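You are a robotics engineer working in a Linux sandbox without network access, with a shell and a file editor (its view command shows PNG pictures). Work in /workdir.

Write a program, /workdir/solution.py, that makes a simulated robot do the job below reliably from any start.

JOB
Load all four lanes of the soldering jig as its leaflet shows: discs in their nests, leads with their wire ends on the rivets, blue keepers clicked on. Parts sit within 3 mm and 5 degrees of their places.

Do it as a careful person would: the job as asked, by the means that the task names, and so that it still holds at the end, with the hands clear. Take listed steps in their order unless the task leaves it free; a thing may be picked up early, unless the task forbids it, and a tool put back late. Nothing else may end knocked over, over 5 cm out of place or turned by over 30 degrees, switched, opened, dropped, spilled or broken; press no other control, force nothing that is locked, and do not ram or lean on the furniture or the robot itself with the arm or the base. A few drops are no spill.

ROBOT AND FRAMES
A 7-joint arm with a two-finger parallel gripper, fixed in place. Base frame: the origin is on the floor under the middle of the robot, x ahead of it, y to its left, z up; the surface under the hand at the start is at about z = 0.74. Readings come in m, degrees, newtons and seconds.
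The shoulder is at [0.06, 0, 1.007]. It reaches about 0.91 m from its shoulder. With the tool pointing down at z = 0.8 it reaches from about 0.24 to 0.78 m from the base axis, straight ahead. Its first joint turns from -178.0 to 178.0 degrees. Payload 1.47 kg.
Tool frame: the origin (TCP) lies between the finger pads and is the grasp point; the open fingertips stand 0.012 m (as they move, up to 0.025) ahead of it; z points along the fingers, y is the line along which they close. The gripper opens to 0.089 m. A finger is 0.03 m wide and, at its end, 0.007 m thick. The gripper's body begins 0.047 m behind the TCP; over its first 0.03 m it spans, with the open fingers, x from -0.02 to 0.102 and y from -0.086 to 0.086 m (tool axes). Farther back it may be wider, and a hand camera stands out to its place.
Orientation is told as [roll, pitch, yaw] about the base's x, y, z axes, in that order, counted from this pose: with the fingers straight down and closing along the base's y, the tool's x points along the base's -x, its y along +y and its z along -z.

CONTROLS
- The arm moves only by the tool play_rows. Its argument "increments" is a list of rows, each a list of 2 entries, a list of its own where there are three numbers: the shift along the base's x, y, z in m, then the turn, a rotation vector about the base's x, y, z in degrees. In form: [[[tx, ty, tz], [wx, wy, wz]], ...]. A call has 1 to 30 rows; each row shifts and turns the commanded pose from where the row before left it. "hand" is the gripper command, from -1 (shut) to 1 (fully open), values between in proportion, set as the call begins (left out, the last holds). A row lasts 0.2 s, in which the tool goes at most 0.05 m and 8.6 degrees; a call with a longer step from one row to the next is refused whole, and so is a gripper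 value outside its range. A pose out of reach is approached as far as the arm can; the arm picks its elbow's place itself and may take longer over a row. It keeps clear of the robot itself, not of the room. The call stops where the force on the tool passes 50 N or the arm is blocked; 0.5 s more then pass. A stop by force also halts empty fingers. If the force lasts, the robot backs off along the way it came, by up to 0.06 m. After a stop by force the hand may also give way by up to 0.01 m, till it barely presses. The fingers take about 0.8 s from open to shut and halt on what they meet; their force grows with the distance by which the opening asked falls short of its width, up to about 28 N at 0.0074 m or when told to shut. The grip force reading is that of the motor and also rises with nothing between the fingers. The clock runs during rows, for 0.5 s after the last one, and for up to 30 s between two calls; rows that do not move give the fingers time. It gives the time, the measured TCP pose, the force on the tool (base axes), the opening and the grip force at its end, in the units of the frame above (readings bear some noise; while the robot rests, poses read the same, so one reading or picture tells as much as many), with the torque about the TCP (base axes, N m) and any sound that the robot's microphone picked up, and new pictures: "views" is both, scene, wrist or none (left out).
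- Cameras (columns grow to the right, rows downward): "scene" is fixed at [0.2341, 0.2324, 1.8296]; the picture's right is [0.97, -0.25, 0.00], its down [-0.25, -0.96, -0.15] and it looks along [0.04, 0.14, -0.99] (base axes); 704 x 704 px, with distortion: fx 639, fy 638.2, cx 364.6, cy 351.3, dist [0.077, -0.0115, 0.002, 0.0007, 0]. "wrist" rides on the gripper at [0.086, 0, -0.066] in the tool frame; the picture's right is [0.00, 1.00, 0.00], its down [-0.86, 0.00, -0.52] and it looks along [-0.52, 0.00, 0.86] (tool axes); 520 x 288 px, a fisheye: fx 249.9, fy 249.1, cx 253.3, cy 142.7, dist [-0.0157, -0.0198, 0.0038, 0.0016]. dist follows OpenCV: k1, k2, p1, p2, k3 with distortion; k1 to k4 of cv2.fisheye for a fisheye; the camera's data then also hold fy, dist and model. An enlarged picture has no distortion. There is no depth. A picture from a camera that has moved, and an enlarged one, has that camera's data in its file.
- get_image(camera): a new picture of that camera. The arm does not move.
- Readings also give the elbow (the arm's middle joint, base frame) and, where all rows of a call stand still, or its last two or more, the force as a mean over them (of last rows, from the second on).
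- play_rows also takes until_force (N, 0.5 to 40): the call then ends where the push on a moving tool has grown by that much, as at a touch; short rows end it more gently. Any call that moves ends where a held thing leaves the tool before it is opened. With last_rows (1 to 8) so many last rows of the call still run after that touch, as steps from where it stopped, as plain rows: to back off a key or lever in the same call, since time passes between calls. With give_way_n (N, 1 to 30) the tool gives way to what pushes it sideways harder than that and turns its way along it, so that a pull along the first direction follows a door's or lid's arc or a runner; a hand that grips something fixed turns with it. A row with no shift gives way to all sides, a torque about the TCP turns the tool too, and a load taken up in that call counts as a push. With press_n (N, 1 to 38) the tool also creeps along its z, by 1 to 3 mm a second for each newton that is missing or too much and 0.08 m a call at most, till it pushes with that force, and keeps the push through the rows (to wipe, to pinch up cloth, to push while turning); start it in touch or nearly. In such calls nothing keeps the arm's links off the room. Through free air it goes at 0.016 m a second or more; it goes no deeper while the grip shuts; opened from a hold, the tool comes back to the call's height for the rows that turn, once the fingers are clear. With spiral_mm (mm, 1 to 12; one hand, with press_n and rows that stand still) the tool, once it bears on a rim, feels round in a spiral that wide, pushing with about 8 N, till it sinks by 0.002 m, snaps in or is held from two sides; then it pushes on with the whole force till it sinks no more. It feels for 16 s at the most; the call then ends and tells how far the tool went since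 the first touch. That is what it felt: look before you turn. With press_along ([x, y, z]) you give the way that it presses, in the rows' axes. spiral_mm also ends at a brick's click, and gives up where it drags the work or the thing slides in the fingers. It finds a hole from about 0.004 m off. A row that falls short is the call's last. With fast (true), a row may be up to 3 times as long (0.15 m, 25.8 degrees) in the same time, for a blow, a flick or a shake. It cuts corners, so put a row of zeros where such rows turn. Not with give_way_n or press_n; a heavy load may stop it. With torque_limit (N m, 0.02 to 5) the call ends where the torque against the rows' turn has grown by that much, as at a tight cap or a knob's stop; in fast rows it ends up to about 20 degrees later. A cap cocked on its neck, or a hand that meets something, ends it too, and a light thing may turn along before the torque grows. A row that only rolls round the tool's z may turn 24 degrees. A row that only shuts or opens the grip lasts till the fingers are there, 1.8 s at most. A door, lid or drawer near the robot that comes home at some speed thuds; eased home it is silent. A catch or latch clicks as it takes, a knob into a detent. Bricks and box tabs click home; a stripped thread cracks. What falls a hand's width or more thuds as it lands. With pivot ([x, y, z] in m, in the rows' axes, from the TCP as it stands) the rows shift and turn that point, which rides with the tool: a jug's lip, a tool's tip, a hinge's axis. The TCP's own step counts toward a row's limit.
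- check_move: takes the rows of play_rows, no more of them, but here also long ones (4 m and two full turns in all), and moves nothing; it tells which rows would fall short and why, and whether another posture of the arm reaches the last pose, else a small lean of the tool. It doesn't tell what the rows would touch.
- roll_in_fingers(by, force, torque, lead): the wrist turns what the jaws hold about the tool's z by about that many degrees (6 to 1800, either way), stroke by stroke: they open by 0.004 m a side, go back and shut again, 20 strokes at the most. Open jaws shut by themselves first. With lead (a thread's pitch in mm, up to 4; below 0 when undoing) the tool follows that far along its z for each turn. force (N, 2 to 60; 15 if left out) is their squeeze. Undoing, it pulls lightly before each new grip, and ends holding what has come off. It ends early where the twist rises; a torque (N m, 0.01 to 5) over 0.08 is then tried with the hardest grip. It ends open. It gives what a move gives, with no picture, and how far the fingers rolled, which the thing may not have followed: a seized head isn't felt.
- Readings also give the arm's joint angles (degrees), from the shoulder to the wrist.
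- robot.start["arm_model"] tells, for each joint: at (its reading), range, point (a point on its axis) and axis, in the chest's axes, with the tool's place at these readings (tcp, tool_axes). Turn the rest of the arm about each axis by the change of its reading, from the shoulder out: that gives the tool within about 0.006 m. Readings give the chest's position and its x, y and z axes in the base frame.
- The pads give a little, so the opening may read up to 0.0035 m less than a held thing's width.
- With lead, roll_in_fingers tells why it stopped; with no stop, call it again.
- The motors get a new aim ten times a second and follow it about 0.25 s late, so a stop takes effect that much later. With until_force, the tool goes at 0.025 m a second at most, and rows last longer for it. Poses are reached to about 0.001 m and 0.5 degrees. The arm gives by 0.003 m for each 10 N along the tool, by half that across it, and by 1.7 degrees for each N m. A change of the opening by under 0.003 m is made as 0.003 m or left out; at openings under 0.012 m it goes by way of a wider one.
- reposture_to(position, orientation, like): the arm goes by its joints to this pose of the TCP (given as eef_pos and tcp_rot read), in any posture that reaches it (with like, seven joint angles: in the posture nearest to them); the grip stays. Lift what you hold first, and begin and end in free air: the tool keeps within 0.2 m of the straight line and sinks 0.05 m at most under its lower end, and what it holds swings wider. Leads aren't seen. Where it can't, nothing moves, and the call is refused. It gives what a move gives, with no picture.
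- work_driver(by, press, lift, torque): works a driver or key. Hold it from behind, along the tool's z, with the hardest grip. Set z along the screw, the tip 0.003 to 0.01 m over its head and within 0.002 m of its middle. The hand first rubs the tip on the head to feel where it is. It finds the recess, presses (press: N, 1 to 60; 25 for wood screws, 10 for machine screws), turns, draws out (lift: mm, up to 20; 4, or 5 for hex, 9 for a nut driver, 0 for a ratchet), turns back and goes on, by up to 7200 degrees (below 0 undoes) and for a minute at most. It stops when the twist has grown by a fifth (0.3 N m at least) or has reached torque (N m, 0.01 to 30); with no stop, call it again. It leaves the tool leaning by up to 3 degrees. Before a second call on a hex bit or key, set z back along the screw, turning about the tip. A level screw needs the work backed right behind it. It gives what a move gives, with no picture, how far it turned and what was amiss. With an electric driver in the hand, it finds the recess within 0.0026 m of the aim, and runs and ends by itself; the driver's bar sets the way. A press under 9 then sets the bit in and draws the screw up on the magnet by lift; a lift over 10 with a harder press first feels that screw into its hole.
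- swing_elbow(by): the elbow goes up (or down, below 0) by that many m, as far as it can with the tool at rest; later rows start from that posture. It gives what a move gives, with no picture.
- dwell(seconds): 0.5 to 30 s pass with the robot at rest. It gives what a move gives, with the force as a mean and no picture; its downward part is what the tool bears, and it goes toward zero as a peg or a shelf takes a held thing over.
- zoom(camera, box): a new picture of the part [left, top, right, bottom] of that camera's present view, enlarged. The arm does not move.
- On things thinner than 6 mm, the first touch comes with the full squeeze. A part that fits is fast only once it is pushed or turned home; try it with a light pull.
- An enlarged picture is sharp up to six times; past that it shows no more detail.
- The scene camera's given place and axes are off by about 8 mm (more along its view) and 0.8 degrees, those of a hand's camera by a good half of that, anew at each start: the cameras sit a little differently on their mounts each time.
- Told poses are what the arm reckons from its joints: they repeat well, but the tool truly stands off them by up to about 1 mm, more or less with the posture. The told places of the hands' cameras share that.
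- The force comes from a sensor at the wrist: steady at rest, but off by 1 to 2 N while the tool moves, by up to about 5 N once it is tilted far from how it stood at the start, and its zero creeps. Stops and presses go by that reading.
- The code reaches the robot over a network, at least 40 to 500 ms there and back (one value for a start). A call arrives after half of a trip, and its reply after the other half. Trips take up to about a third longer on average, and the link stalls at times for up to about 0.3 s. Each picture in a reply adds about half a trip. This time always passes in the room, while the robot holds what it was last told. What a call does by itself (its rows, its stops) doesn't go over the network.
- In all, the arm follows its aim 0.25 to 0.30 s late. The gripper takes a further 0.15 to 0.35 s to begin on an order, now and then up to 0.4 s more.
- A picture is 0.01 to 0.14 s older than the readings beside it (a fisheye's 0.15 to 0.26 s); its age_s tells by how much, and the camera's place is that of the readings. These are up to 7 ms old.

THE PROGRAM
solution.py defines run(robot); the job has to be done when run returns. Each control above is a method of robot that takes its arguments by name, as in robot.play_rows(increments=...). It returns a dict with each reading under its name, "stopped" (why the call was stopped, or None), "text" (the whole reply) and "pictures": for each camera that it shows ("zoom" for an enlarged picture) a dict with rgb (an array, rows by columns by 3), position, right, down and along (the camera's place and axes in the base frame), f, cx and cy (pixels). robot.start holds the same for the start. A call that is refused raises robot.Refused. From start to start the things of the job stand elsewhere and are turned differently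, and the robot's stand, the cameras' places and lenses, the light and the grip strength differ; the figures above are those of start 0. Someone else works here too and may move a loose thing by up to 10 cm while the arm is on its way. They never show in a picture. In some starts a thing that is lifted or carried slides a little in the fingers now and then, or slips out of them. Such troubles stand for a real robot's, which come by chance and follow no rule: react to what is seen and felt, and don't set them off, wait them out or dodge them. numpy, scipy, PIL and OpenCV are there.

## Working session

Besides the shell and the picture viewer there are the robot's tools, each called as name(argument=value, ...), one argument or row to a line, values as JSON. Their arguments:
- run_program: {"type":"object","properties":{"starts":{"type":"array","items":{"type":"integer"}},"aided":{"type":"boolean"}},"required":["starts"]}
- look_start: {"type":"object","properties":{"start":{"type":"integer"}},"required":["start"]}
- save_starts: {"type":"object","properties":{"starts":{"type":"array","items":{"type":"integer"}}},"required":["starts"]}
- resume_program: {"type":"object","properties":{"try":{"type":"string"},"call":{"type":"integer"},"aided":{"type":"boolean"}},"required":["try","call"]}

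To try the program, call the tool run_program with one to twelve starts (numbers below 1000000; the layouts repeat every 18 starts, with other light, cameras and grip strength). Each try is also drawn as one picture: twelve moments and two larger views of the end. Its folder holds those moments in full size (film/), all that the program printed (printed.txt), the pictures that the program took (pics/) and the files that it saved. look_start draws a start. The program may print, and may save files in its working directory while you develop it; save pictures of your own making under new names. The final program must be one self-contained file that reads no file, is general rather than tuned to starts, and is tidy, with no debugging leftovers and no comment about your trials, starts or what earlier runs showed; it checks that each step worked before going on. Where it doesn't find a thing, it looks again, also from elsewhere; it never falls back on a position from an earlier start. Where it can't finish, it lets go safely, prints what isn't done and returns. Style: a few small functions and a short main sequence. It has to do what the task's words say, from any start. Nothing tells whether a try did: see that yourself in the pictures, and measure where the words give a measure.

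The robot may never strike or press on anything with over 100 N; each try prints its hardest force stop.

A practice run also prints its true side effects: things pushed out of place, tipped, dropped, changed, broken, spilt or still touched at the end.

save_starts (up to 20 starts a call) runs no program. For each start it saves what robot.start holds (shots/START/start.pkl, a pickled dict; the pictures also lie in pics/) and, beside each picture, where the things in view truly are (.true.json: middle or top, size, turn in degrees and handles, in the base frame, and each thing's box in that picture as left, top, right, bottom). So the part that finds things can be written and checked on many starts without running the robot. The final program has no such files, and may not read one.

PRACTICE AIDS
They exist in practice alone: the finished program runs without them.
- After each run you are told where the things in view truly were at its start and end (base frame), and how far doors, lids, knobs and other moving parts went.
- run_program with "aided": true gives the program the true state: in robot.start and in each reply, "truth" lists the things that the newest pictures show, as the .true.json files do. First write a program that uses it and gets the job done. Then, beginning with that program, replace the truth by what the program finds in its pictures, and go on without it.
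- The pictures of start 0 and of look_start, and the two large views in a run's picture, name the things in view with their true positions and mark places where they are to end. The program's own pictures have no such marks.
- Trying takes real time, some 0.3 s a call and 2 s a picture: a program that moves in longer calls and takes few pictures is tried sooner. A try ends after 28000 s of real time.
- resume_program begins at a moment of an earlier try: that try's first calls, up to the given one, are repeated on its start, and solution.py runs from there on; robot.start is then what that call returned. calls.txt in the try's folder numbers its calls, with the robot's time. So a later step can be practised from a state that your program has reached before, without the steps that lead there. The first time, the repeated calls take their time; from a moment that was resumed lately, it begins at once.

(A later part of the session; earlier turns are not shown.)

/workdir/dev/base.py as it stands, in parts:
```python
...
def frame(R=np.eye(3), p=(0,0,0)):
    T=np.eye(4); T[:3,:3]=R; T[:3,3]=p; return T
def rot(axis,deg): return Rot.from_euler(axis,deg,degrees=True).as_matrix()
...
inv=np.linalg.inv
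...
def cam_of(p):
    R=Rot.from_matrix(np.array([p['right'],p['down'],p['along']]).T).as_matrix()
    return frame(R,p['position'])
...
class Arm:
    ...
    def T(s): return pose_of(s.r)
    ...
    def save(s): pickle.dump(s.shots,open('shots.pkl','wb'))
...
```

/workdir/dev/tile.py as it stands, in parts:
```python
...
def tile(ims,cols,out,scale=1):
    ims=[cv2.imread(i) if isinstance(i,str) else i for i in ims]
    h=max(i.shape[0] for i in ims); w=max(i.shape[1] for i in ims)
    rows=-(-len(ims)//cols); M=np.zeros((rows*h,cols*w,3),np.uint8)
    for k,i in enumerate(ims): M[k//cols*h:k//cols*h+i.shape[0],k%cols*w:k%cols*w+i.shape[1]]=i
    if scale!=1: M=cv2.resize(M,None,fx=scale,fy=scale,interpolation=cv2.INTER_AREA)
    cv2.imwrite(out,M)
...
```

View /workdir/dev/a.png

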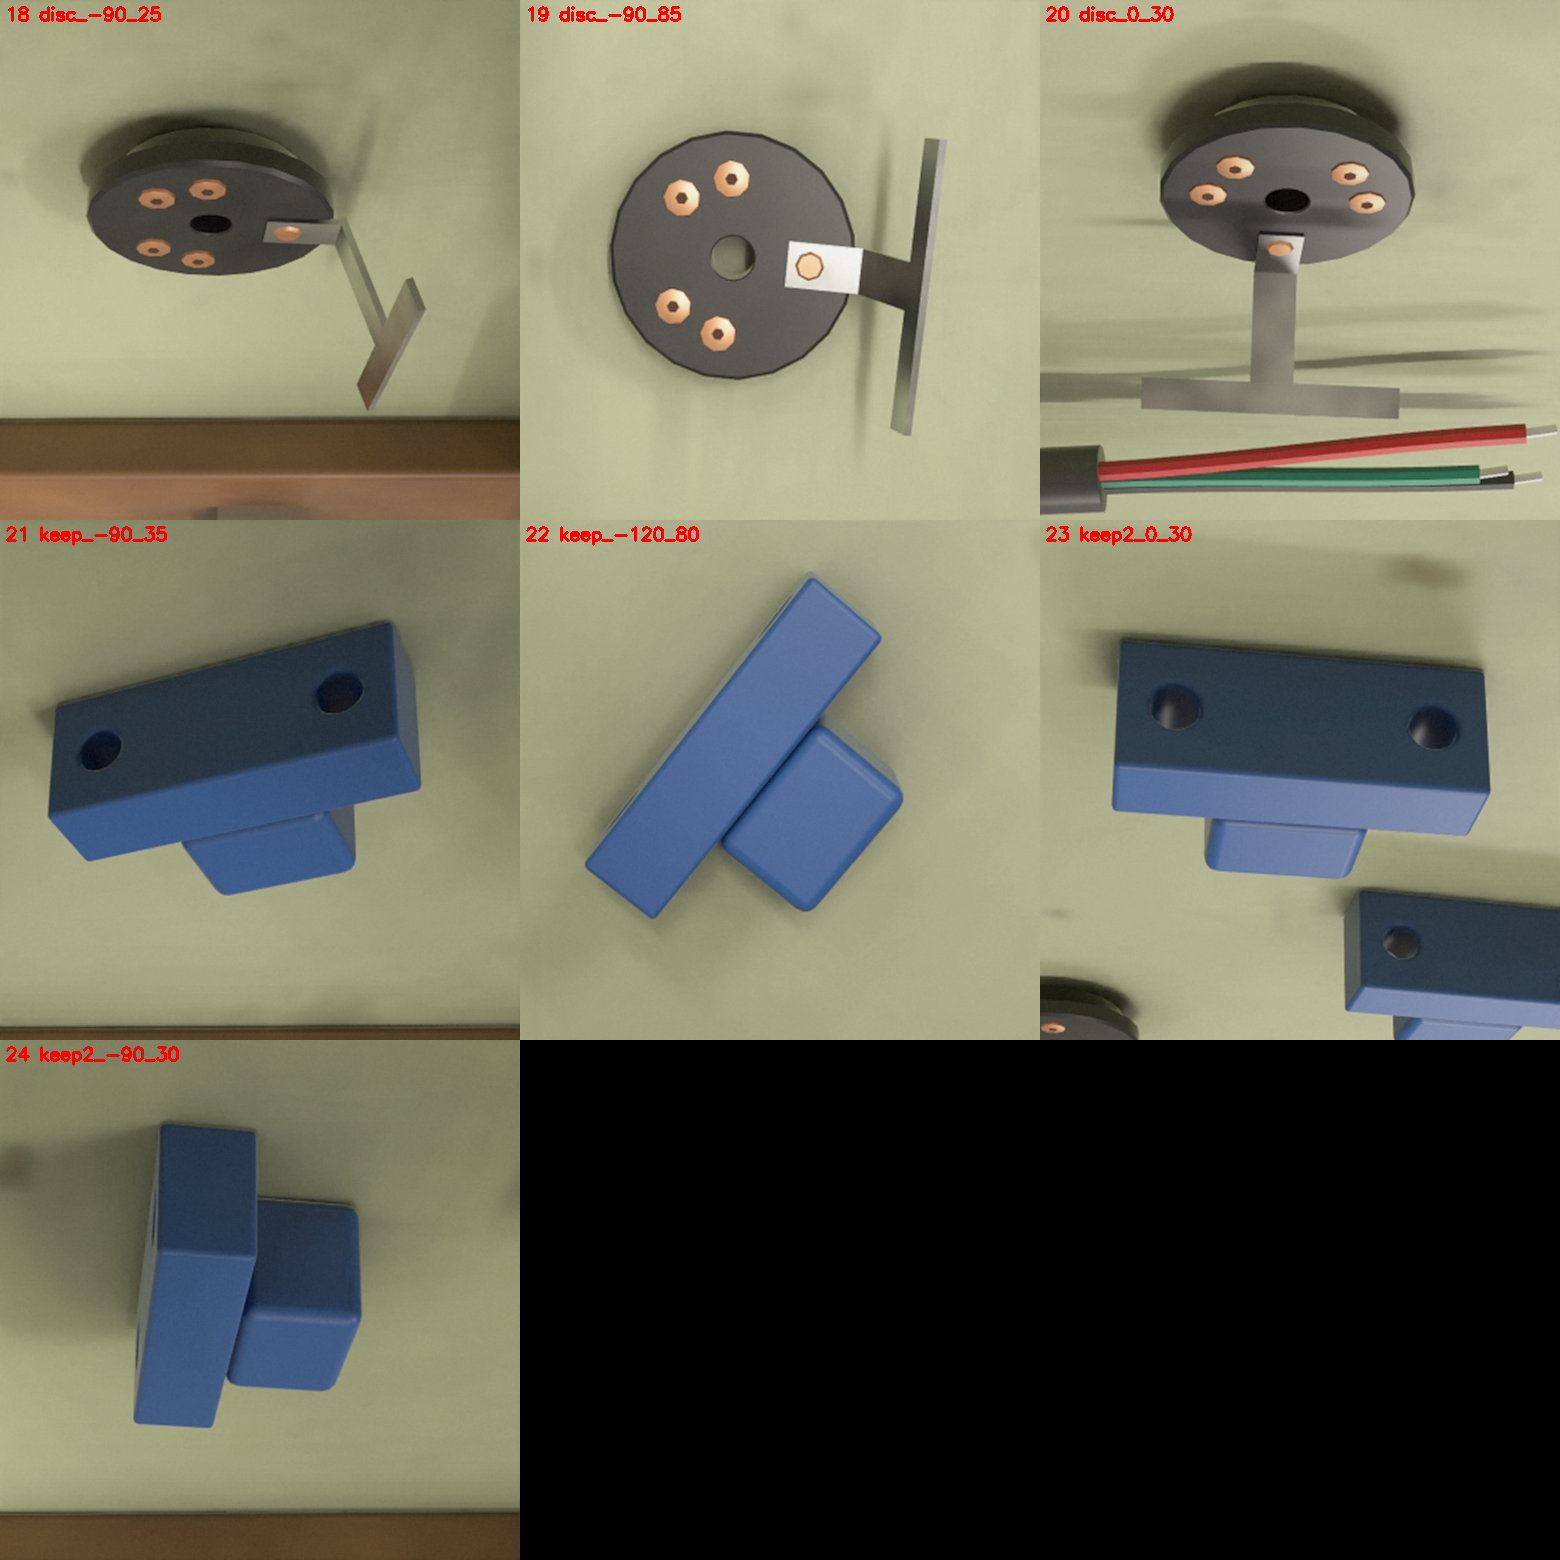

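```bash
cd /workdir; cat > dev/ba1.py <<'E'
import sys; sys.path.insert(0,'dev')
from base import *
from scipy.optimize import least_squares
S=[s for s in pickle.load(open('runs/005_start4/shots.pkl','rb')) if s['name']!='wide']
def org(i):
    k=i%9; return np.array([k%3*520,k//3*520])
obs={
's++':{5:(1289,716),6:(75,1384),7:(586,1310),8:(1297,1488)},
's-+':{5:(1153,717),6:(87,1465),7:(593,1435),8:(1404,1488)},
's+-':{5:(1293,953),6:(382,1384),7:(909,1305),8:(1295,1312)},
's--':{5:(1180,953),6:(375,1465),7:(908,1430),8:(1426,1312)},
'pin+':{5:(1219,823),6:(120,1487),7:(626,1385),8:(1352,1529)},
'pin-':{5:(1232,985),6:(335,1488),7:(865,1382),8:(1360,1416)},
'sb+-':{6:(372,1252),8:(1296,1149)},
'sb++':{6:(93,1252),5:(1283,585)},
'floor+':{6:(188,1329),7:(708,1301)},'floor-':{6:(271,1329),7:(793,1300)},
'cht+':{6:(163,1384),7:(681,1308)},'cht-':{6:(291,1384),7:(816,1307)},
'chl+':{6:(186,1363),7:(705,1304),8:(1297,1411)},
'corner':{3:(148,897),4:(920,935)},
'g1a':{0:(400,166),1:(919,257),2:(1319,227),4:(583,874)},
'g1b':{0:(458,235),1:(972,308),2:(1413,229),4:(644,920)},
'g1a_in':{0:(387,178),1:(904,268),2:(1319,240),4:(598,860)},
'g3a':{0:(240,167),1:(758,257),4:(791,920)},
'g4':{0:(238,427),1:(766,428),4:(849,765)},
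'g2':{0:(388,426),1:(899,429),4:(566,766)},
'f1':{0:(153,258),1:(679,365),4:(868,902)},
'f2':{0:(156,371),1:(686,431),4:(872,813)},
'A_out-+':{9:(168,338),10:(801,298),11:(1406,383)},
'A_out--':{9:(215,338),10:(823,320),11:(1374,397)},
'A_out++':{9:(180,428),10:(634,358),11:(1315,280)},
'A_out+-':{9:(220,428),10:(660,380),11:(1272,299)},
'B_out-+':{9:(256,338),10:(838,344),11:(1334,404)},
'B_out--':{9:(294,338),10:(859,364)},
'B_out++':{9:(258,428),10:(683,400),11:(1237,312)},
'B_out+-':{9:(291,428),10:(703,416),11:(1203,327)},
'Afloor-':{10:(749,267),11:(1372,305)},'Afloor+':{10:(683,291),11:(1343,264)},
'Abot-+':{9:(172,192),10:(798,161)},
'pad-+':{9:(467,280),10:(935,393)},'pad++':{9:(434,389),10:(771,440),11:(1068,326)},
'pad-+bot':{9:(455,183),10:(925,311)},
'r1':{18:(208,191),19:(732,179),20:(1350,176)},
'r2':{18:(157,200),19:(682,198),20:(1367,205)},
'r3':{18:(153,249),19:(673,306),20:(1207,197)},
'r4':{18:(198,260),19:(718,334),20:(1235,169)},
'hole':{18:(210,224),19:(733,257),20:(1287,201)},
'r5':{18:(287,233),19:(809,266),20:(1280,248)},
'T1':{18:(425,308),19:(947,141),20:(1399,418)},
'T2':{18:(368,410),19:(911,436),20:(1141,408)},
'T1b':{18:(410,279),19:(926,139),20:(1399,389)},
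'bend1':{18:(340,226),19:(863,249),20:(1299,273)},
'foot1':{18:(267,222),19:(790,241),20:(1304,236)},
'redtip':{15:(396,1194),16:(931,1216),17:(1268,1148)},
'redend':{15:(373,1195),16:(905,1219),17:(1256,1168)},
'grtip':{15:(368,1276),16:(891,1267),17:(1326,1205)},
'grend':{15:(344,1275),16:(868,1270),17:(1318,1222)},
'bktip':{15:(396,1291),16:(919,1274),17:(1360,1189)},
'shend':{15:(43,1257),16:(552,1270),17:(1172,1395)},
'red0':{15:(42,1242),16:(550,1261),17:(1161,1387)},
'gr0':{15:(43,1256),16:(554,1275),17:(1175,1394)},
'b1':{12:(163,715),13:(611,819),14:(1125,787)},
'b2':{12:(116,739),13:(620,847),14:(1129,841)},
'b3':{12:(72,761),13:(629,871),14:(1133,892)},
'redA':{12:(263,822),13:(779,812),14:(1300,780)},
'redB':{12:(262,856),13:(832,828),14:(1356,812)},
'redC':{12:(276,871),13:(867,828),14:(1396,811)},
'grA':{12:(220,838),13:(780,840),14:(1302,833)},
'grC':{12:(266,878),13:(867,840),14:(1396,830)},
}
C={i:cam_of(S[i]['pic']) for i in range(len(S))}
def rays(M,o):
    for i,uv in o.items():
        p=S[i]['pic']; T=C[i]@M; u=np.array(uv)-org(i)
        d=T[:3,:3]@np.array([(u[0]-p['cx'])/p['f'],(u[1]-p['cy'])/p['f'],1]); yield T[:3,3],d/np.linalg.norm(d)
def tri(M,o):
    A=0;b=0;R=list(rays(M,o))
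    for c,d in R: Q=np.eye(3)-np.outer(d,d); A=A+Q; b=b+Q@c
    X=np.linalg.solve(A,b); return X,np.concatenate([np.cross(X-c,d) for c,d in R])
mk=lambda x:frame(Rot.from_rotvec(x[:3]).as_matrix(),x[3:])
f=lambda x:np.concatenate([tri(mk(x),o)[1] for o in obs.values()])*1000
r=least_squares(f,np.zeros(6),loss='soft_l1',f_scale=.2); M=mk(r.x); print(np.degrees(r.x[:3]),r.x[3:]*1000,np.median(np.abs(r.fun)))
np.save('dev/M4.npy',M)
np.set_printoptions(precision=2)
for k,o in obs.items():
    X,e=tri(M,o); print(k.ljust(9),X*1000-[0,0,740],round(np.abs(e).max()*1000,2))
E
python3 dev/ba1.py
```

```text
[-2.0374 -1.5294  1.5824] [  0.7405 -22.7745 128.991 ] 0.14353793698293774
s++       [530.43 -72.56  22.77] 0.62
s-+       [528.71 -72.5   22.79] 0.61
s+-       [530.3  -77.01  22.87] 0.59
s--       [528.6  -76.96  22.88] 0.58
pin+      [529.57 -73.24  23.93] 0.59
pin-      [529.48 -76.34  24.02] 0.59
sb+-      [530.04 -76.8   20.11] 0.19
sb++      [530.45 -72.13  20.24] 0.29
floor+    [530.53 -74.39  22.54] 0.45
floor-    [530.49 -75.57  22.55] 0.46
cht+      [530.59 -74.12  23.66] 0.47
cht-      [530.52 -75.86  23.68] 0.48
chl+      [530.34 -74.39  22.74] 0.43
corner    [617.47 -78.64  15.31] 0.31
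g1a       [612.93 -75.72  17.38] 0.74
g1b       [612.57 -75.3   18.03] 0.7
g1a_in    [613.15 -75.52  17.35] 0.7
g3a       [615.38 -75.84  18.12] 0.17
g4        [615.73 -72.52  18.72] 0.25
g2        [613.14 -72.39  18.77] 0.61
f1        [616.52 -74.78  19.04] 0.2
f2        [616.57 -73.24  19.04] 0.22
A_out-+   [336.26 -76.18  18.13] 0.15
A_out--   [335.54 -76.2   18.15] 0.19
A_out++   [336.39 -72.88  18.15] 0.2
A_out+-   [335.62 -72.86  18.18] 0.19
B_out-+   [334.81 -76.07  18.12] 0.17
B_out--   [334.   -76.02  18.15] 0.03
B_out++   [334.9  -72.84  18.19] 0.23
B_out+-   [334.25 -72.84  18.21] 0.22
Afloor-   [336.28 -75.19  17.04] 0.13
Afloor+   [336.41 -73.93  17.06] 0.14
Abot-+    [336.09 -76.15  15.21] 0.03
pad-+     [330.99 -76.14  17.21] 0.02
pad++     [331.38 -72.55  17.27] 0.29
pad-+bot  [331.   -76.11  15.18] 0.02
r1        [ 523.65 -185.29    9.86] 0.27
r2        [ 524.33 -185.32   10.34] 0.39
r3        [ 524.59 -183.36   10.22] 0.47
r4        [ 523.98 -183.15    9.93] 0.44
hole      [ 523.65 -184.22   10.01] 0.24
r5        [ 522.45 -184.03   10.06] 0.25
T1        [ 520.44 -185.92   11.84] 0.62
T2        [ 521.02 -181.55   11.8 ] 0.57
T1b       [ 520.69 -185.95   11.48] 0.54
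bend1     [ 521.61 -184.27   10.05] 0.38
foot1     [ 522.75 -184.43   10.06] 0.21
redtip    [ 464.79 -198.35   15.27] 0.5
redend    [ 464.78 -197.78   15.27] 0.44
grtip     [ 462.77 -197.59   15.12] 0.42
grend     [ 462.74 -197.01   15.1 ] 0.29
bktip     [ 462.35 -198.31   15.11] 0.55
shend     [ 463.19 -189.16   15.  ] 1.01
red0      [ 463.57 -189.22   14.97] 1.06
gr0       [ 463.17 -189.21   15.06] 1.04
b1        [470.82  74.31  17.85] 0.9
b2        [469.49  74.3   17.74] 0.94
b3        [468.17  74.29  17.63] 0.98
redA      [470.62  70.32  17.5 ] 0.35
redB      [469.68  68.99  17.29] 0.31
redC      [469.57  68.07  17.19] 0.5
grA       [469.28  70.27  17.37] 0.37
grC       [469.13  68.03  17.23] 0.47
```

```bash
cd /workdir; python3 - <<'E'
s=open('dev/ba1.py').read()
s=s[:s.index("C={i:")]+'''
ALL=pickle.load(open('runs/005_start4/shots.pkl','rb'))
W=[s for s in ALL if s['name']=='wide']
pics=[s['pic'] for s in S]+[s['pic'] for s in W]
C=[cam_of(p) for p in pics]
def nrm(i,u): p=pics[i]; return np.array([(u[0]-p['cx'])/p['f'],(u[1]-p['cy'])/p['f'],1])
tracks=[[(i,nrm(i,np.array(uv)-org(i))) for i,uv in o.items()] for o in obs.values()]
def tri(M,t):
    A=0;b=0;Ts=[C[i]@M for i,_ in t]
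    for T,(i,n) in zip(Ts,t):
        d=T[:3,:3]@n; d/=np.linalg.norm(d); Q=np.eye(3)-np.outer(d,d); A=A+Q; b=b+Q@T[:3,3]
    X=np.linalg.solve(A,b); e=[]
    for T,(i,n) in zip(Ts,t):
        c=T[:3,:3].T@(X-T[:3,3]); e+=list((c[:2]/c[2]-n[:2])*150)
    return X,np.array(e)
sift=cv2.SIFT_create(contrastThreshold=.02); F=[sift.detectAndCompute(cv2.cvtColor(s['pic']['rgb'],cv2.COLOR_RGB2GRAY),None) for s in W]
extra=[];bf=cv2.BFMatcher()
for i in range(len(W)):
  for j in range(i):
    if np.linalg.norm(C[25+i][:3,3]-C[25+j][:3,3])<.06: continue
    for m,n in bf.knnMatch(F[i][1],F[j][1],k=2):
        if m.distance<.65*n.distance:
            t=[(25+i,nrm(25+i,np.array(F[i][0][m.queryIdx].pt)-.25)),(25+j,nrm(25+j,np.array(F[j][0][m.trainIdx].pt)-.25))]
            X,e=tri(np.eye(4),t)
            if np.abs(e).max()<4 and .72<X[2]<1.0 and X[0]>.25 and np.linalg.norm(X-C[25+i][:3,3])>.12 and np.linalg.norm(X-C[25+j][:3,3])>.12: extra.append(t)
print(len(extra))
extra=extra[::max(1,len(extra)//500)]
mk=lambda x:frame(Rot.from_rotvec(x[:3]).as_matrix(),x[3:])
f=lambda x:np.concatenate([tri(mk(x),t)[1] for t in tracks+extra])
r=least_squares(f,np.zeros(6),loss='cauchy',f_scale=.2,x_scale=[.01]*3+[.003]*3); M=mk(r.x); print(np.degrees(r.x[:3]),r.x[3:]*1000,np.median(np.abs(r.fun)))
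np.save('dev/M4.npy',M)
np.set_printoptions(precision=2)
for k,t in zip(obs,tracks):
    X,e=tri(M,t); print(k.ljust(9),X*1000-[0,0,740],round(np.abs(e).max(),2))
'''
open('dev/ba1.py','w').write(s)
E
python3 dev/ba1.py
```

```text
435
[-0.0407 -0.16    0.1752] [ 1.5411  2.4761 -2.3963] 0.09427815435562731
s++       [529.89 -54.11  35.36] 0.41
s-+       [515.77 -54.07  35.3 ] 0.35
s+-       [529.95 -90.15  35.4 ] 0.34
s--       [515.83 -90.23  35.3 ] 0.27
pin+      [522.85 -59.66  45.11] 0.58
pin-      [522.9  -84.7   45.28] 0.34
sb+-      [529.79 -90.36  10.71] 0.14
sb++      [529.36 -54.21  10.3 ] 0.24
floor+    [530.2  -66.99  26.18] 0.19
floor-    [530.21 -77.11  26.17] 0.18
cht+      [530.25 -64.56  35.94] 0.14
cht-      [530.18 -79.54  35.84] 0.07
chl+      [529.93 -67.02  31.82] 0.43
corner    [ 635.56 -105.64   10.21] 0.02
g1a       [597.06 -85.03  25.77] 6.06
g1b       [593.93 -81.71  30.94] 5.5
g1a_in    [598.7  -83.38  25.49] 5.72
g3a       [616.69 -87.16  27.87] 0.38
g4        [618.71 -60.2   32.52] 4.98
g2        [597.42 -59.97  32.76] 5.09
f1        [625.73 -78.13  35.43] 0.21
f2        [625.76 -65.73  35.3 ] 0.27
A_out-+   [346.43 -85.54  34.18] 0.13
A_out--   [340.8  -85.91  34.32] 0.65
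A_out++   [346.68 -59.51  34.18] 0.09
A_out+-   [340.56 -59.58  34.34] 0.14
B_out-+   [335.08 -85.06  34.03] 0.17
B_out--   [330.01 -85.59  34.39] 0.02
B_out++   [334.98 -59.6   34.36] 0.19
B_out+-   [329.85 -59.69  34.48] 0.1
Afloor-   [345.77 -77.43  25.29] 0.07
Afloor+   [346.62 -67.27  25.78] 0.04
Abot-+    [346.62 -85.56  10.55] 0.0
pad-+     [307.39 -87.96  27.11] 0.04
pad++     [307.34 -57.99  26.68] 0.09
pad-+bot  [307.56 -87.59  10.86] 0.01
r1        [ 527.6  -190.86    5.22] 1.06
r2        [ 531.99 -191.25    8.88] 1.27
r3        [ 533.23 -178.06    8.12] 1.75
r4        [ 529.35 -177.15    6.02] 1.82
hole      [ 527.3  -184.02    6.62] 0.09
r5        [ 519.35 -183.16    7.23] 0.11
T1        [ 506.65 -195.95   21.17] 0.21
T2        [ 509.86 -167.95   21.32] 0.21
T1b       [ 508.17 -196.04   18.31] 0.28
bend1     [ 513.86 -184.98    7.22] 0.22
foot1     [ 521.39 -185.68    7.15] 0.07
redtip    [ 480.47 -218.74   11.06] 0.24
redend    [ 480.33 -214.82   11.34] 0.2
grtip     [ 467.35 -214.11   11.4 ] 0.34
grend     [ 467.08 -210.29   11.6 ] 0.27
bktip     [ 464.61 -219.14   11.12] 0.15
shend     [ 470.22 -158.7    13.56] 0.33
red0      [ 472.62 -158.85   13.06] 0.36
gr0       [ 470.04 -159.07   13.97] 0.63
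b1        [470.94  97.4   22.5 ] 0.2
b2        [462.25  97.21  22.66] 0.24
b3        [453.68  96.96  22.65] 0.23
redA      [471.63  69.13  22.13] 0.47
redB      [466.26  60.04  21.6 ] 0.3
redC      [466.    53.83  21.2 ] 0.59
grA       [463.    68.93  22.07] 0.4
grC       [463.31  53.65  21.84] 0.3
```

```bash
cd /workdir
cat > dev/vis.py <<'E'
import numpy as np, cv2
from scipy.spatial import ConvexHull
from scipy.spatial.transform import Rotation as Rot
MM=1e-3
def place(T,P): return P@T[:3,:3].T+T[:3,3]
def unit(v): return v/np.maximum(np.linalg.norm(v,axis=-1,keepdims=True),1e-12)
def box(x,y,z): return np.array([(a,b,c) for a in x for b in y for c in z],float)
def drum(x,y,r,z,n=20,ph=0):
    a=np.arange(n)*2*np.pi/n+ph
    return np.vstack([np.c_[x+q*np.cos(a),y+q*np.sin(a),np.full(n,h)] for q,h in zip(np.broadcast_to(r,len(z)),z)])
def rod(a,b,r,n=12):
    a,b=np.array(a,float),np.array(b,float); d=unit(b-a); u=unit(np.cross([0,0,1.],d)); v=np.cross(d,u)
    t=np.arange(n)[:,None]*2*np.pi/n; ring=r*(np.cos(t)*u+np.sin(t)*v)
    return np.vstack([a+ring,b+ring])
class Shape:
    def __init__(s,solids):
        s.V=np.vstack([p for p,_ in solids])*MM; E=[];N=[];planes=[];off=0;s.centre=[];s.reach=[];s.round=[]
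        for k,(p,r) in enumerate(solids):
            h=ConvexHull(p*MM); eq=h.equations
            for f,(tri,nb) in enumerate(zip(h.simplices,h.neighbors)):
                for i,g in enumerate(nb):
                    if g>f and eq[f,:3]@eq[g,:3]<.9999:
                        E.append((off+tri[i-1],off+tri[i-2],k)); N.append((eq[f,:3],eq[g,:3]))
            planes.append(np.unique(eq.round(6),axis=0)-[0,0,0,r*MM]); off+=len(p)
            c=(p.min(0)+p.max(0))/2; s.centre.append(c*MM); s.reach.append((np.linalg.norm(p-c,axis=1).max()+r)*MM); s.round.append(r*MM)
        s.E=np.array(E); s.N=np.array(N); s.crease=(s.N[:,0]*s.N[:,1]).sum(1)<.8
        n=max(map(len,planes)); s.planes=np.array([np.resize(p,(n,4)) for p in planes])
        s.centre=np.array(s.centre); s.reach=np.array(s.reach); s.round=np.array(s.round)
    def hides(s,P,eye,own=None):
        d=eye-P; L=np.linalg.norm(d,axis=1); d=d/L[:,None]
        rel=s.centre-eye; t=d@rel.T
        near=(rel**2).sum(1)-t**2<s.reach**2
        if own is not None: near[np.arange(len(P)),own]=False
        i,k=np.nonzero(near); pl=s.planes[k]
        h=np.einsum('pfc,pc->pf',pl[...,:3],P[i])+pl[...,3]+.05*MM; g=np.einsum('pfc,pc->pf',pl[...,:3],d[i])
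        t=-h/np.where(np.abs(g)<1e-9,1e-9,g)
        lo=np.where(g<=-1e-9,t,0).max(1); hi=np.where(g>-1e-9,t,np.inf).min(1)
        out=np.zeros(len(P),bool); out[i[np.maximum(lo,0)<np.minimum(hi,L[i])]]=True
        return out
    def outline(s,C,f,cx,cy,size,gap):
        eye=C[:3,3]; A=s.V[s.E[:,0]]; B=s.V[s.E[:,1]]
        front=np.einsum('efc,ec->ef',s.N,eye-A)>0; rim=front[:,0]!=front[:,1]
        e=np.nonzero(rim|(front.all(1)&s.crease))[0]
        ray=unit((A+B)[e]/2-eye); dist=np.linalg.norm((A+B)[e]/2-eye,axis=1)
        px=np.linalg.norm(np.cross((B-A)[e],ray),axis=1)*f/dist
        at=np.arange(gap/2,px.sum(),gap); cum=np.cumsum(px); j=np.searchsorted(cum,at); t=((cum[j]-at)/px[j])[:,None]; e=e[j]
        P=A[e]*(1-t)+B[e]*t; D=unit((B-A)[e]); mid=unit(s.N[e].sum(1))
        m=unit(np.cross(D,P-eye)); m*=np.sign((m*mid).sum(1))[:,None]
        o=s.round[s.E[e,2],None]*np.where(rim[e,None],m,mid); P=P+o
        c=(P-eye)@C[:3,:3]; u=c[:,:2]/np.maximum(c[:,2:],1e-3)*f+[cx,cy]
        ok=np.nonzero((c[:,2]>.02)&(u>3).all(1)&(u<size-4).all(1))[0]
        ok=ok[~s.hides(P[ok],eye,s.E[e[ok],2])]
        return P[ok],D[ok],(e[ok],t[ok],o[ok])
def prep(rgb): return cv2.GaussianBlur(np.sqrt(rgb.astype(np.float32)/255),(0,0),1.0)
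def find_edges(img,u,n,R):
    t=np.arange(-R-2,R+3,dtype=np.float32); tan=n[:,::-1]*[1,-1]
    prof=0
    for k in (-2,0,2):
        g=((u+k*tan)[:,None]+t[:,None]*n[:,None]).astype(np.float32)
        prof=prof+cv2.remap(img,g[...,0],g[...,1],cv2.INTER_LINEAR,borderMode=cv2.BORDER_REPLICATE)/3
    m=np.linalg.norm(prof[:,2:]-prof[:,:-2],axis=2); a,b,c=m[:,:-2],m[:,1:-1],m[:,2:]; t=t[2:-2]
    sc=np.where((b>=a)&(b>c),np.sqrt(b),0)*np.exp(-(t/R)**2*1.5); k=sc.argmax(1); i=np.arange(len(u))
    a,b,c=a[i,k],b[i,k],c[i,k]
    return t[k]+np.clip(.5*(a-c)/np.minimum(a-2*b+c,-1e-6),-.5,.5),np.clip((b-.02)/.08,0,1)*(sc.max(1)>0)
E
cat > dev/geo.py <<'E'
import sys; sys.path.insert(0,'/workdir/dev')
from base import *
from vis import *
def both(p): return [p,p*[1,-1,1]]
def tower(x,y0,y1,top,c,ch):
    return np.vstack([box(x,(y0,y1),(10,top-ch)),box(x,(y0+c,y1),(top,))])
J=dict(pitch=52,px0=-232,px1=112,pw=111,pz=10,nx=86,nr=16,nz=22,gi=12.4,go=15.4,gw=5,gz=28,gc=1.5,gch=2,fx0=98.5,fx1=102.5,fi=2.5,fo=6,fz=35,fc=2,fch=2.5,
  sx=7,si=5,so=18,sz=35.5,sc=2.5,sch=3.6,sf=26,pin=12.5,pr=2,pt=1,pinz=45,pinc=1.2,a0=-182.2,a1=-176.3,b0=-193,b1=-188,ai=5,ao=13,az=34,ac=2.5,ach=3.6,af=25.5,d0=-227.5,d1=-215.5,dw=15,dz=27)
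def jig(g):
    g=type('G',(),g); lane=[(drum(g.nx,0,g.nr,(10,g.nz)),0),(box((-g.sx,g.sx),(-g.si,g.si),(10,g.sf)),0),(box((g.d0+.4,g.d1-.4),(-g.dw+.4,g.dw-.4),(10.4,g.dz-.4)),.4)]
    guide=np.vstack([box((g.gi,g.go),(-g.gw,g.gw),(g.nz,g.gz-g.gch)),box((g.gi+g.gc,g.go),(-g.gw,g.gw),(g.gz,))])
    lane+=[(guide@rot('z',a).T+[g.nx,0,0],0) for a in (45,135,225,315)]
    side=[tower((g.fx0,g.fx1),g.fi,g.fo,g.fz,g.fc,g.fch),tower((-g.sx,g.sx),g.si,g.so,g.sz,g.sc,g.sch),drum(0,g.pin,(g.pr,g.pr,g.pt),(g.sz,g.pinz-g.pinc,g.pinz),12)]
    for x in ((g.a0,g.a1),(g.b0,g.b1)):
        side.append(tower(x,g.ai,g.ao,g.az,g.ac,g.ach)); lane.append((box(x,(-g.ai,g.ai),(10,g.af)),0))
    lane+=[(q,0) for p in side for q in both(p)]
    return [(box((g.px0+1,g.px1-1),(-g.pw+1,g.pw-1),(1,g.pz-1)),1)]+[(p+[0,(k-1.5)*g.pitch,0],r) for k in range(4) for p,r in lane]
D=dict(r=12,z0=3.5,z1=6.3,br=9,hr=2.2,r1x=-.8,r1y=7.4,r2x=-5.3,r2y=5.3,rr=1.7,rz=6.8,f0=5.5,f1=12.8,fw=2.2,ft=.9,tx=18.6,tz=21,tw=14,th=3.2)
def disc(g):
    g=type('G',(),g); s=[drum(0,0,g.r,(g.z0,g.z1)),drum(0,0,g.br,(0,g.z0)),drum(0,0,g.hr,(g.z1-.2,g.z1+.06),12),box((g.f0,g.f1),(-g.fw,g.fw),(g.z1,g.z1+g.ft))]
    s+=both(drum(g.r1x,g.r1y,g.rr,(g.z1,g.rz),8))+both(drum(g.r2x,g.r2y,g.rr,(g.z1,g.rz),8))
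    a=np.array([g.f1,0,g.z1+g.ft/2]); d=np.array([g.tx,0,g.tz])-a; L=np.linalg.norm(d); R=rot('y',np.degrees(np.arctan2(d[0],d[2])))
    s+=[box((-g.ft/2,g.ft/2),(-g.fw,g.fw),(0,L-g.th))@R.T+a,box((-g.ft/2,g.ft/2),(-g.tw,g.tw),(L-g.th,L))@R.T+a]
    return [(p,0) for p in s]
K=dict(l=18,w=7,h=9,kl=7,kw=6,kh=21,hy=12.5,hr=2.3)
def keeper(g,r=.5,q=1):
    g=type('G',(),g)
    return [(box((-g.w+r,g.w-r),(-g.l+r,g.l-r),(r,g.h-r)),r),(box((-g.kw+q,g.kw-q),(-g.kl+q,g.kl-q),(g.h+q,g.kh-q)),q)]+[(p,0) for p in both(drum(0,g.hy,g.hr,(-.06,g.h+.06),12))]
L=dict(sr=4,se=210,gr=10,gt=2.2,cr=4.5,ce=12,wr=1.2,r0y=2.2,r0z=-.3,r1x=238,r1y=5.2,r1z=-.7,r2x=256,r2y=7.4,r2z=-.9,r3x=266,r3y=7.8,r3z=-.9,
  g0y=0,g0z=.8,g1x=238,g1y=-3.2,g1z=0,g2x=262,g2y=-5.3,g2z=-.6,k0y=-2.2,k0z=-.3,bare=4,t1=-8.5,t1y=2.7,t2=-17.5,ty=8.6,t3=-45,tr=2.9)
def lead(g):
    g=type('G',(),g); s=[(rod((g.ce,0,0),(g.se,0,0),g.sr,16),0),(rod((0,0,0),(g.ce,0,0),g.cr,16),0),(rod((-g.gt+1.5,0,0),(g.gt-1.5,0,0),g.gr-1.5,20),1.5)]
    red=np.array([(g.se,g.r0y,g.r0z),(g.r1x,g.r1y,g.r1z),(g.r2x,g.r2y,g.r2z),(g.r3x,g.r3y,g.r3z)]); green=np.array([(g.se,g.g0y,g.g0z),(g.g1x,g.g1y,g.g1z),(g.g2x,g.g2y,g.g2z)])
    tail=np.array([(0,g.t1y,0),(g.t1,g.t1y,0),(g.t2,g.ty,0)])
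    for w in both(red)+[green]+both(tail)+[tail[::2]*[1,0,1]]: s+=[(rod(a,b,g.wr,8),0) for a,b in zip(w,w[1:])]
    s+=[(rod(w[-1],w[-1]+[g.bare,0,0],.45,6),0) for w in both(red)+[green]]
    s+=[(rod((g.t2,y,0),(g.t3,y,0),g.tr,12),0) for y in (-g.ty,0,g.ty)]
    return s
def tw(x): return frame(Rot.from_rotvec(x[:3]).as_matrix(),x[3:])
def proj(C,p,X): c=(X-C[:3,3])@C[:3,:3]; return c[:,:2]/c[:,2:]*p['f']+[p['cx'],p['cy']]
def fitgeo(make,g,T,pics,M,fixed=(),Rs=(14,10,6,4,3,3),per_view=.3,hold=2):
    from scipy.optimize import least_squares
    g=dict(g); keys=[k for k in g if k not in fixed]; ims=[prep(p['rgb']) for p in pics]; offs=np.zeros((len(pics),6)); g0=np.array([g[k] for k in keys],float)
    for it,R in enumerate(Rs):
        sh=Shape(make(g)); rows=[];rhs=[];W=[]; dV=[]
        for k in keys: dV.append((np.vstack([p for p,_ in make({**g,k:g[k]+.01})])*MM-sh.V)/.01)
        dV=np.array(dV); n=len(keys)+6+6*len(pics)
        for v,(p,im) in enumerate(zip(pics,ims)):
            C=inv(T)@cam_of(p)@M@tw(offs[v]); P,Dr,(e,t,o)=sh.outline(C,p['f'],p['cx'],p['cy'],im.shape[0],5)
            if len(P)<5: continue
            u=proj(C,p,P); d=unit(proj(C,p,P+1e-4*Dr)-u); nn=d[:,::-1]*[1,-1]; r,w=find_edges(im,u,nn,R if p['f']>800 else max(3,R//2))
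            c=(P-C[:3,3])@C[:3,:3]; gc=np.c_[nn,-(nn*c[:,:2]).sum(1)/c[:,2]]*p['f']/c[:,2:]; gb=gc@C[:3,:3].T
            A=np.zeros((len(P),n)); A[:,:len(keys)]=np.einsum('kpc,pc->pk',dV[:,sh.E[e,0]]*(1-t)+dV[:,sh.E[e,1]]*t,gb)
            A[:,len(keys):len(keys)+6]=np.c_[np.cross(P,gb),gb]; A[:,len(keys)+6+6*v:len(keys)+12+6*v]=-np.c_[np.cross(c,gc),gc]
            rows.append(A);rhs.append(r);W.append(w)
        A=np.vstack(rows);r=np.concatenate(rhs);w=np.concatenate(W); x=np.zeros(n)
        pw=np.r_[np.full(len(keys),1e6 if it<hold else 4.),np.full(6,1.),np.tile([1/np.radians(.05)**2]*3+[1/(per_view*MM)**2]*3,len(pics))*20]
        cur=np.r_[np.array([g[k] for k in keys])-g0,np.zeros(6),offs.ravel()]
        for k in range(8):
            ww=w/(1+((r-A@x)/max(.6,R/4))**2)**1.5; H=(A.T*ww)@A+np.diag(pw); x=np.linalg.solve(H,(A.T*ww)@r-pw*cur)
        for k,d in zip(keys,x): g[k]+=d
        T=T@tw(x[len(keys):len(keys)+6]); offs+=x[len(keys)+6:].reshape(-1,6)
    sd=np.sqrt(np.diag(inv(H)))
    print(' '.join(f'{k}={g[k]:.2f}'+('?' if s>.1 else '') for k,s in zip(keys,sd)),'\n med',np.median(np.abs(r[w>.5])),T[:3,3],Rot.from_matrix(T[:3,:3]).as_euler('xyz',degrees=True),'offs',(offs[:,3:].std(0)*1000).round(2))
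    out=[]; sh=Shape(make(g))
    for v,p in enumerate(pics):
        C=inv(T)@cam_of(p)@M@tw(offs[v]); P,_,_=sh.outline(C,p['f'],p['cx'],p['cy'],p['rgb'].shape[0],3); im=(255*(p['rgb'][:,:,::-1]/255.)**.75).astype('uint8').copy()
        for u in proj(C,p,P): im[int(round(u[1])),int(round(u[0]))]=(255,0,255)
        out.append(im)
    return g,T,out,offs
if __name__=='__main__':
    from tile import tile
    ALL=pickle.load(open('runs/005_start4/shots.pkl','rb')); S=[s['pic'] for s in ALL[::2]]; Wd=[s['pic'] for s in ALL[1::2]]; M=np.load('dev/M4.npy')
    g,T,o1,offs=fitgeo(jig,J,frame(rot('z',0),(.5229,.0058,.7402)),S[:12]+Wd[:15],M,Rs=(14,14,14,10,10,6,6,4,3,3)); print(offs.mean(0)*1000)
    tile([o1[i] for i in (0,2,6,10,12,17)],3,'dev/a.png')
    g,T,o2,_=fitgeo(disc,D,frame(rot('z',174),(.5273,-.184,.74)),S[18:21]+Wd[18:21],M,fixed=('tw',),Rs=(14,14,14,10,10,6,6,4,3,3))
    g,T,o3,_=fitgeo(keeper,K,frame(rot('z',-160+90)@rot('y',-90),(.583+.0105*np.cos(np.radians(-70)),-.178+.0105*np.sin(np.radians(-70)),.747)),S[21:23]+Wd[21:23]+Wd[18:20],M,fixed=('l',),Rs=(20,20,14,10,10,6,6,4,3,3))
    g,T,o4,_=fitgeo(lead,L,frame(rot('z',-88.1)@rot('y',2.2),(.4633,.0515,.7617)),S[12:18]+Wd[12:18],M,Rs=(10,10,10,6,6,4,3,3))
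    tile([o2[0],o2[1],o3[0],o4[2],o4[3],o4[4]],3,'dev/b.png')
E
time python3 dev/geo.py
```

```text
pitch=52.08 px0=-235.04 px1=112.97 pw=112.02 pz=9.74 nx=85.02 nr=17.10 nz=21.60 gi=13.26 go=16.97 gw=4.22 gz=27.54 gc=1.59 gch=1.68 fx0=98.71 fx1=102.88 fi=2.87 fo=6.27 fz=34.48 fc=1.70 fch=2.35 sx=7.06 si=5.09 so=18.08 sz=34.80 sc=2.48 sch=3.54 sf=25.20 pin=12.51 pr=2.03 pt=1.03 pinz=44.85 pinc=1.07 a0=-182.47 a1=-176.34 b0=-193.09 b1=-187.96 ai=5.40 ao=13.08 az=33.78 ac=2.47 ach=3.55 af=25.14 d0=-227.46 d1=-215.30 dw=15.01 dz=26.22 
 med 0.25894597 [0.5229 0.006  0.7406] [-0.0725 -0.0999  0.051 ] offs [0.1  0.12 0.08]
[-0.0657  0.0649 -0.0022  0.0439  0.0245  0.0079]
r=12.82 z0=3.27 z1=5.84 br=9.40? hr=2.24 r1x=-0.85 r1y=7.98 r2x=-5.79 r2y=5.57 rr=1.86 rz=6.13 f0=5.63 f1=13.55 fw=2.34 ft=0.76 tx=18.58 tz=21.05 th=3.35 
 med 0.29506603 [ 0.5275 -0.184   0.7408] [  0.122    1.3913 173.9887] offs [0.07 0.06 0.02]
w=7.28 h=8.91 kl=7.84 kw=6.73 kh=20.83 hy=12.48 hr=1.75 
 med 0.2986614 [ 0.5871 -0.1863  0.747 ] [  3.1159 -88.1349 -72.6591] offs [0.05 0.05 0.04]
sr=4.47 se=210.67 gr=10.23 gt=2.31 cr=4.91 ce=10.16 wr=1.38 r0y=1.82 r0z=-0.18 r1x=237.41? r1y=5.11 r1z=-0.08 r2x=255.36? r2y=7.48 r2z=-0.06 r3x=266.69 r3y=8.01 r3z=-0.07 g0y=0.49 g0z=1.59 g1x=237.58? g1y=-2.91 g1z=-0.09 g2x=261.73 g2y=-6.20 g2z=-0.54 k0y=-2.20? k0z=-0.30? bare=4.07? t1=-8.05 t1y=2.69 t2=-17.82 ty=8.55 t3=-44.93 tr=3.20 
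 med 0.6088189 [0.4636 0.0516 0.7609] [ -0.4191   2.0174 -88.1025] offs [0.08 0.08 0.03]
real	0m8.622s
user	0m13.833s
sys	0m0.887s
```

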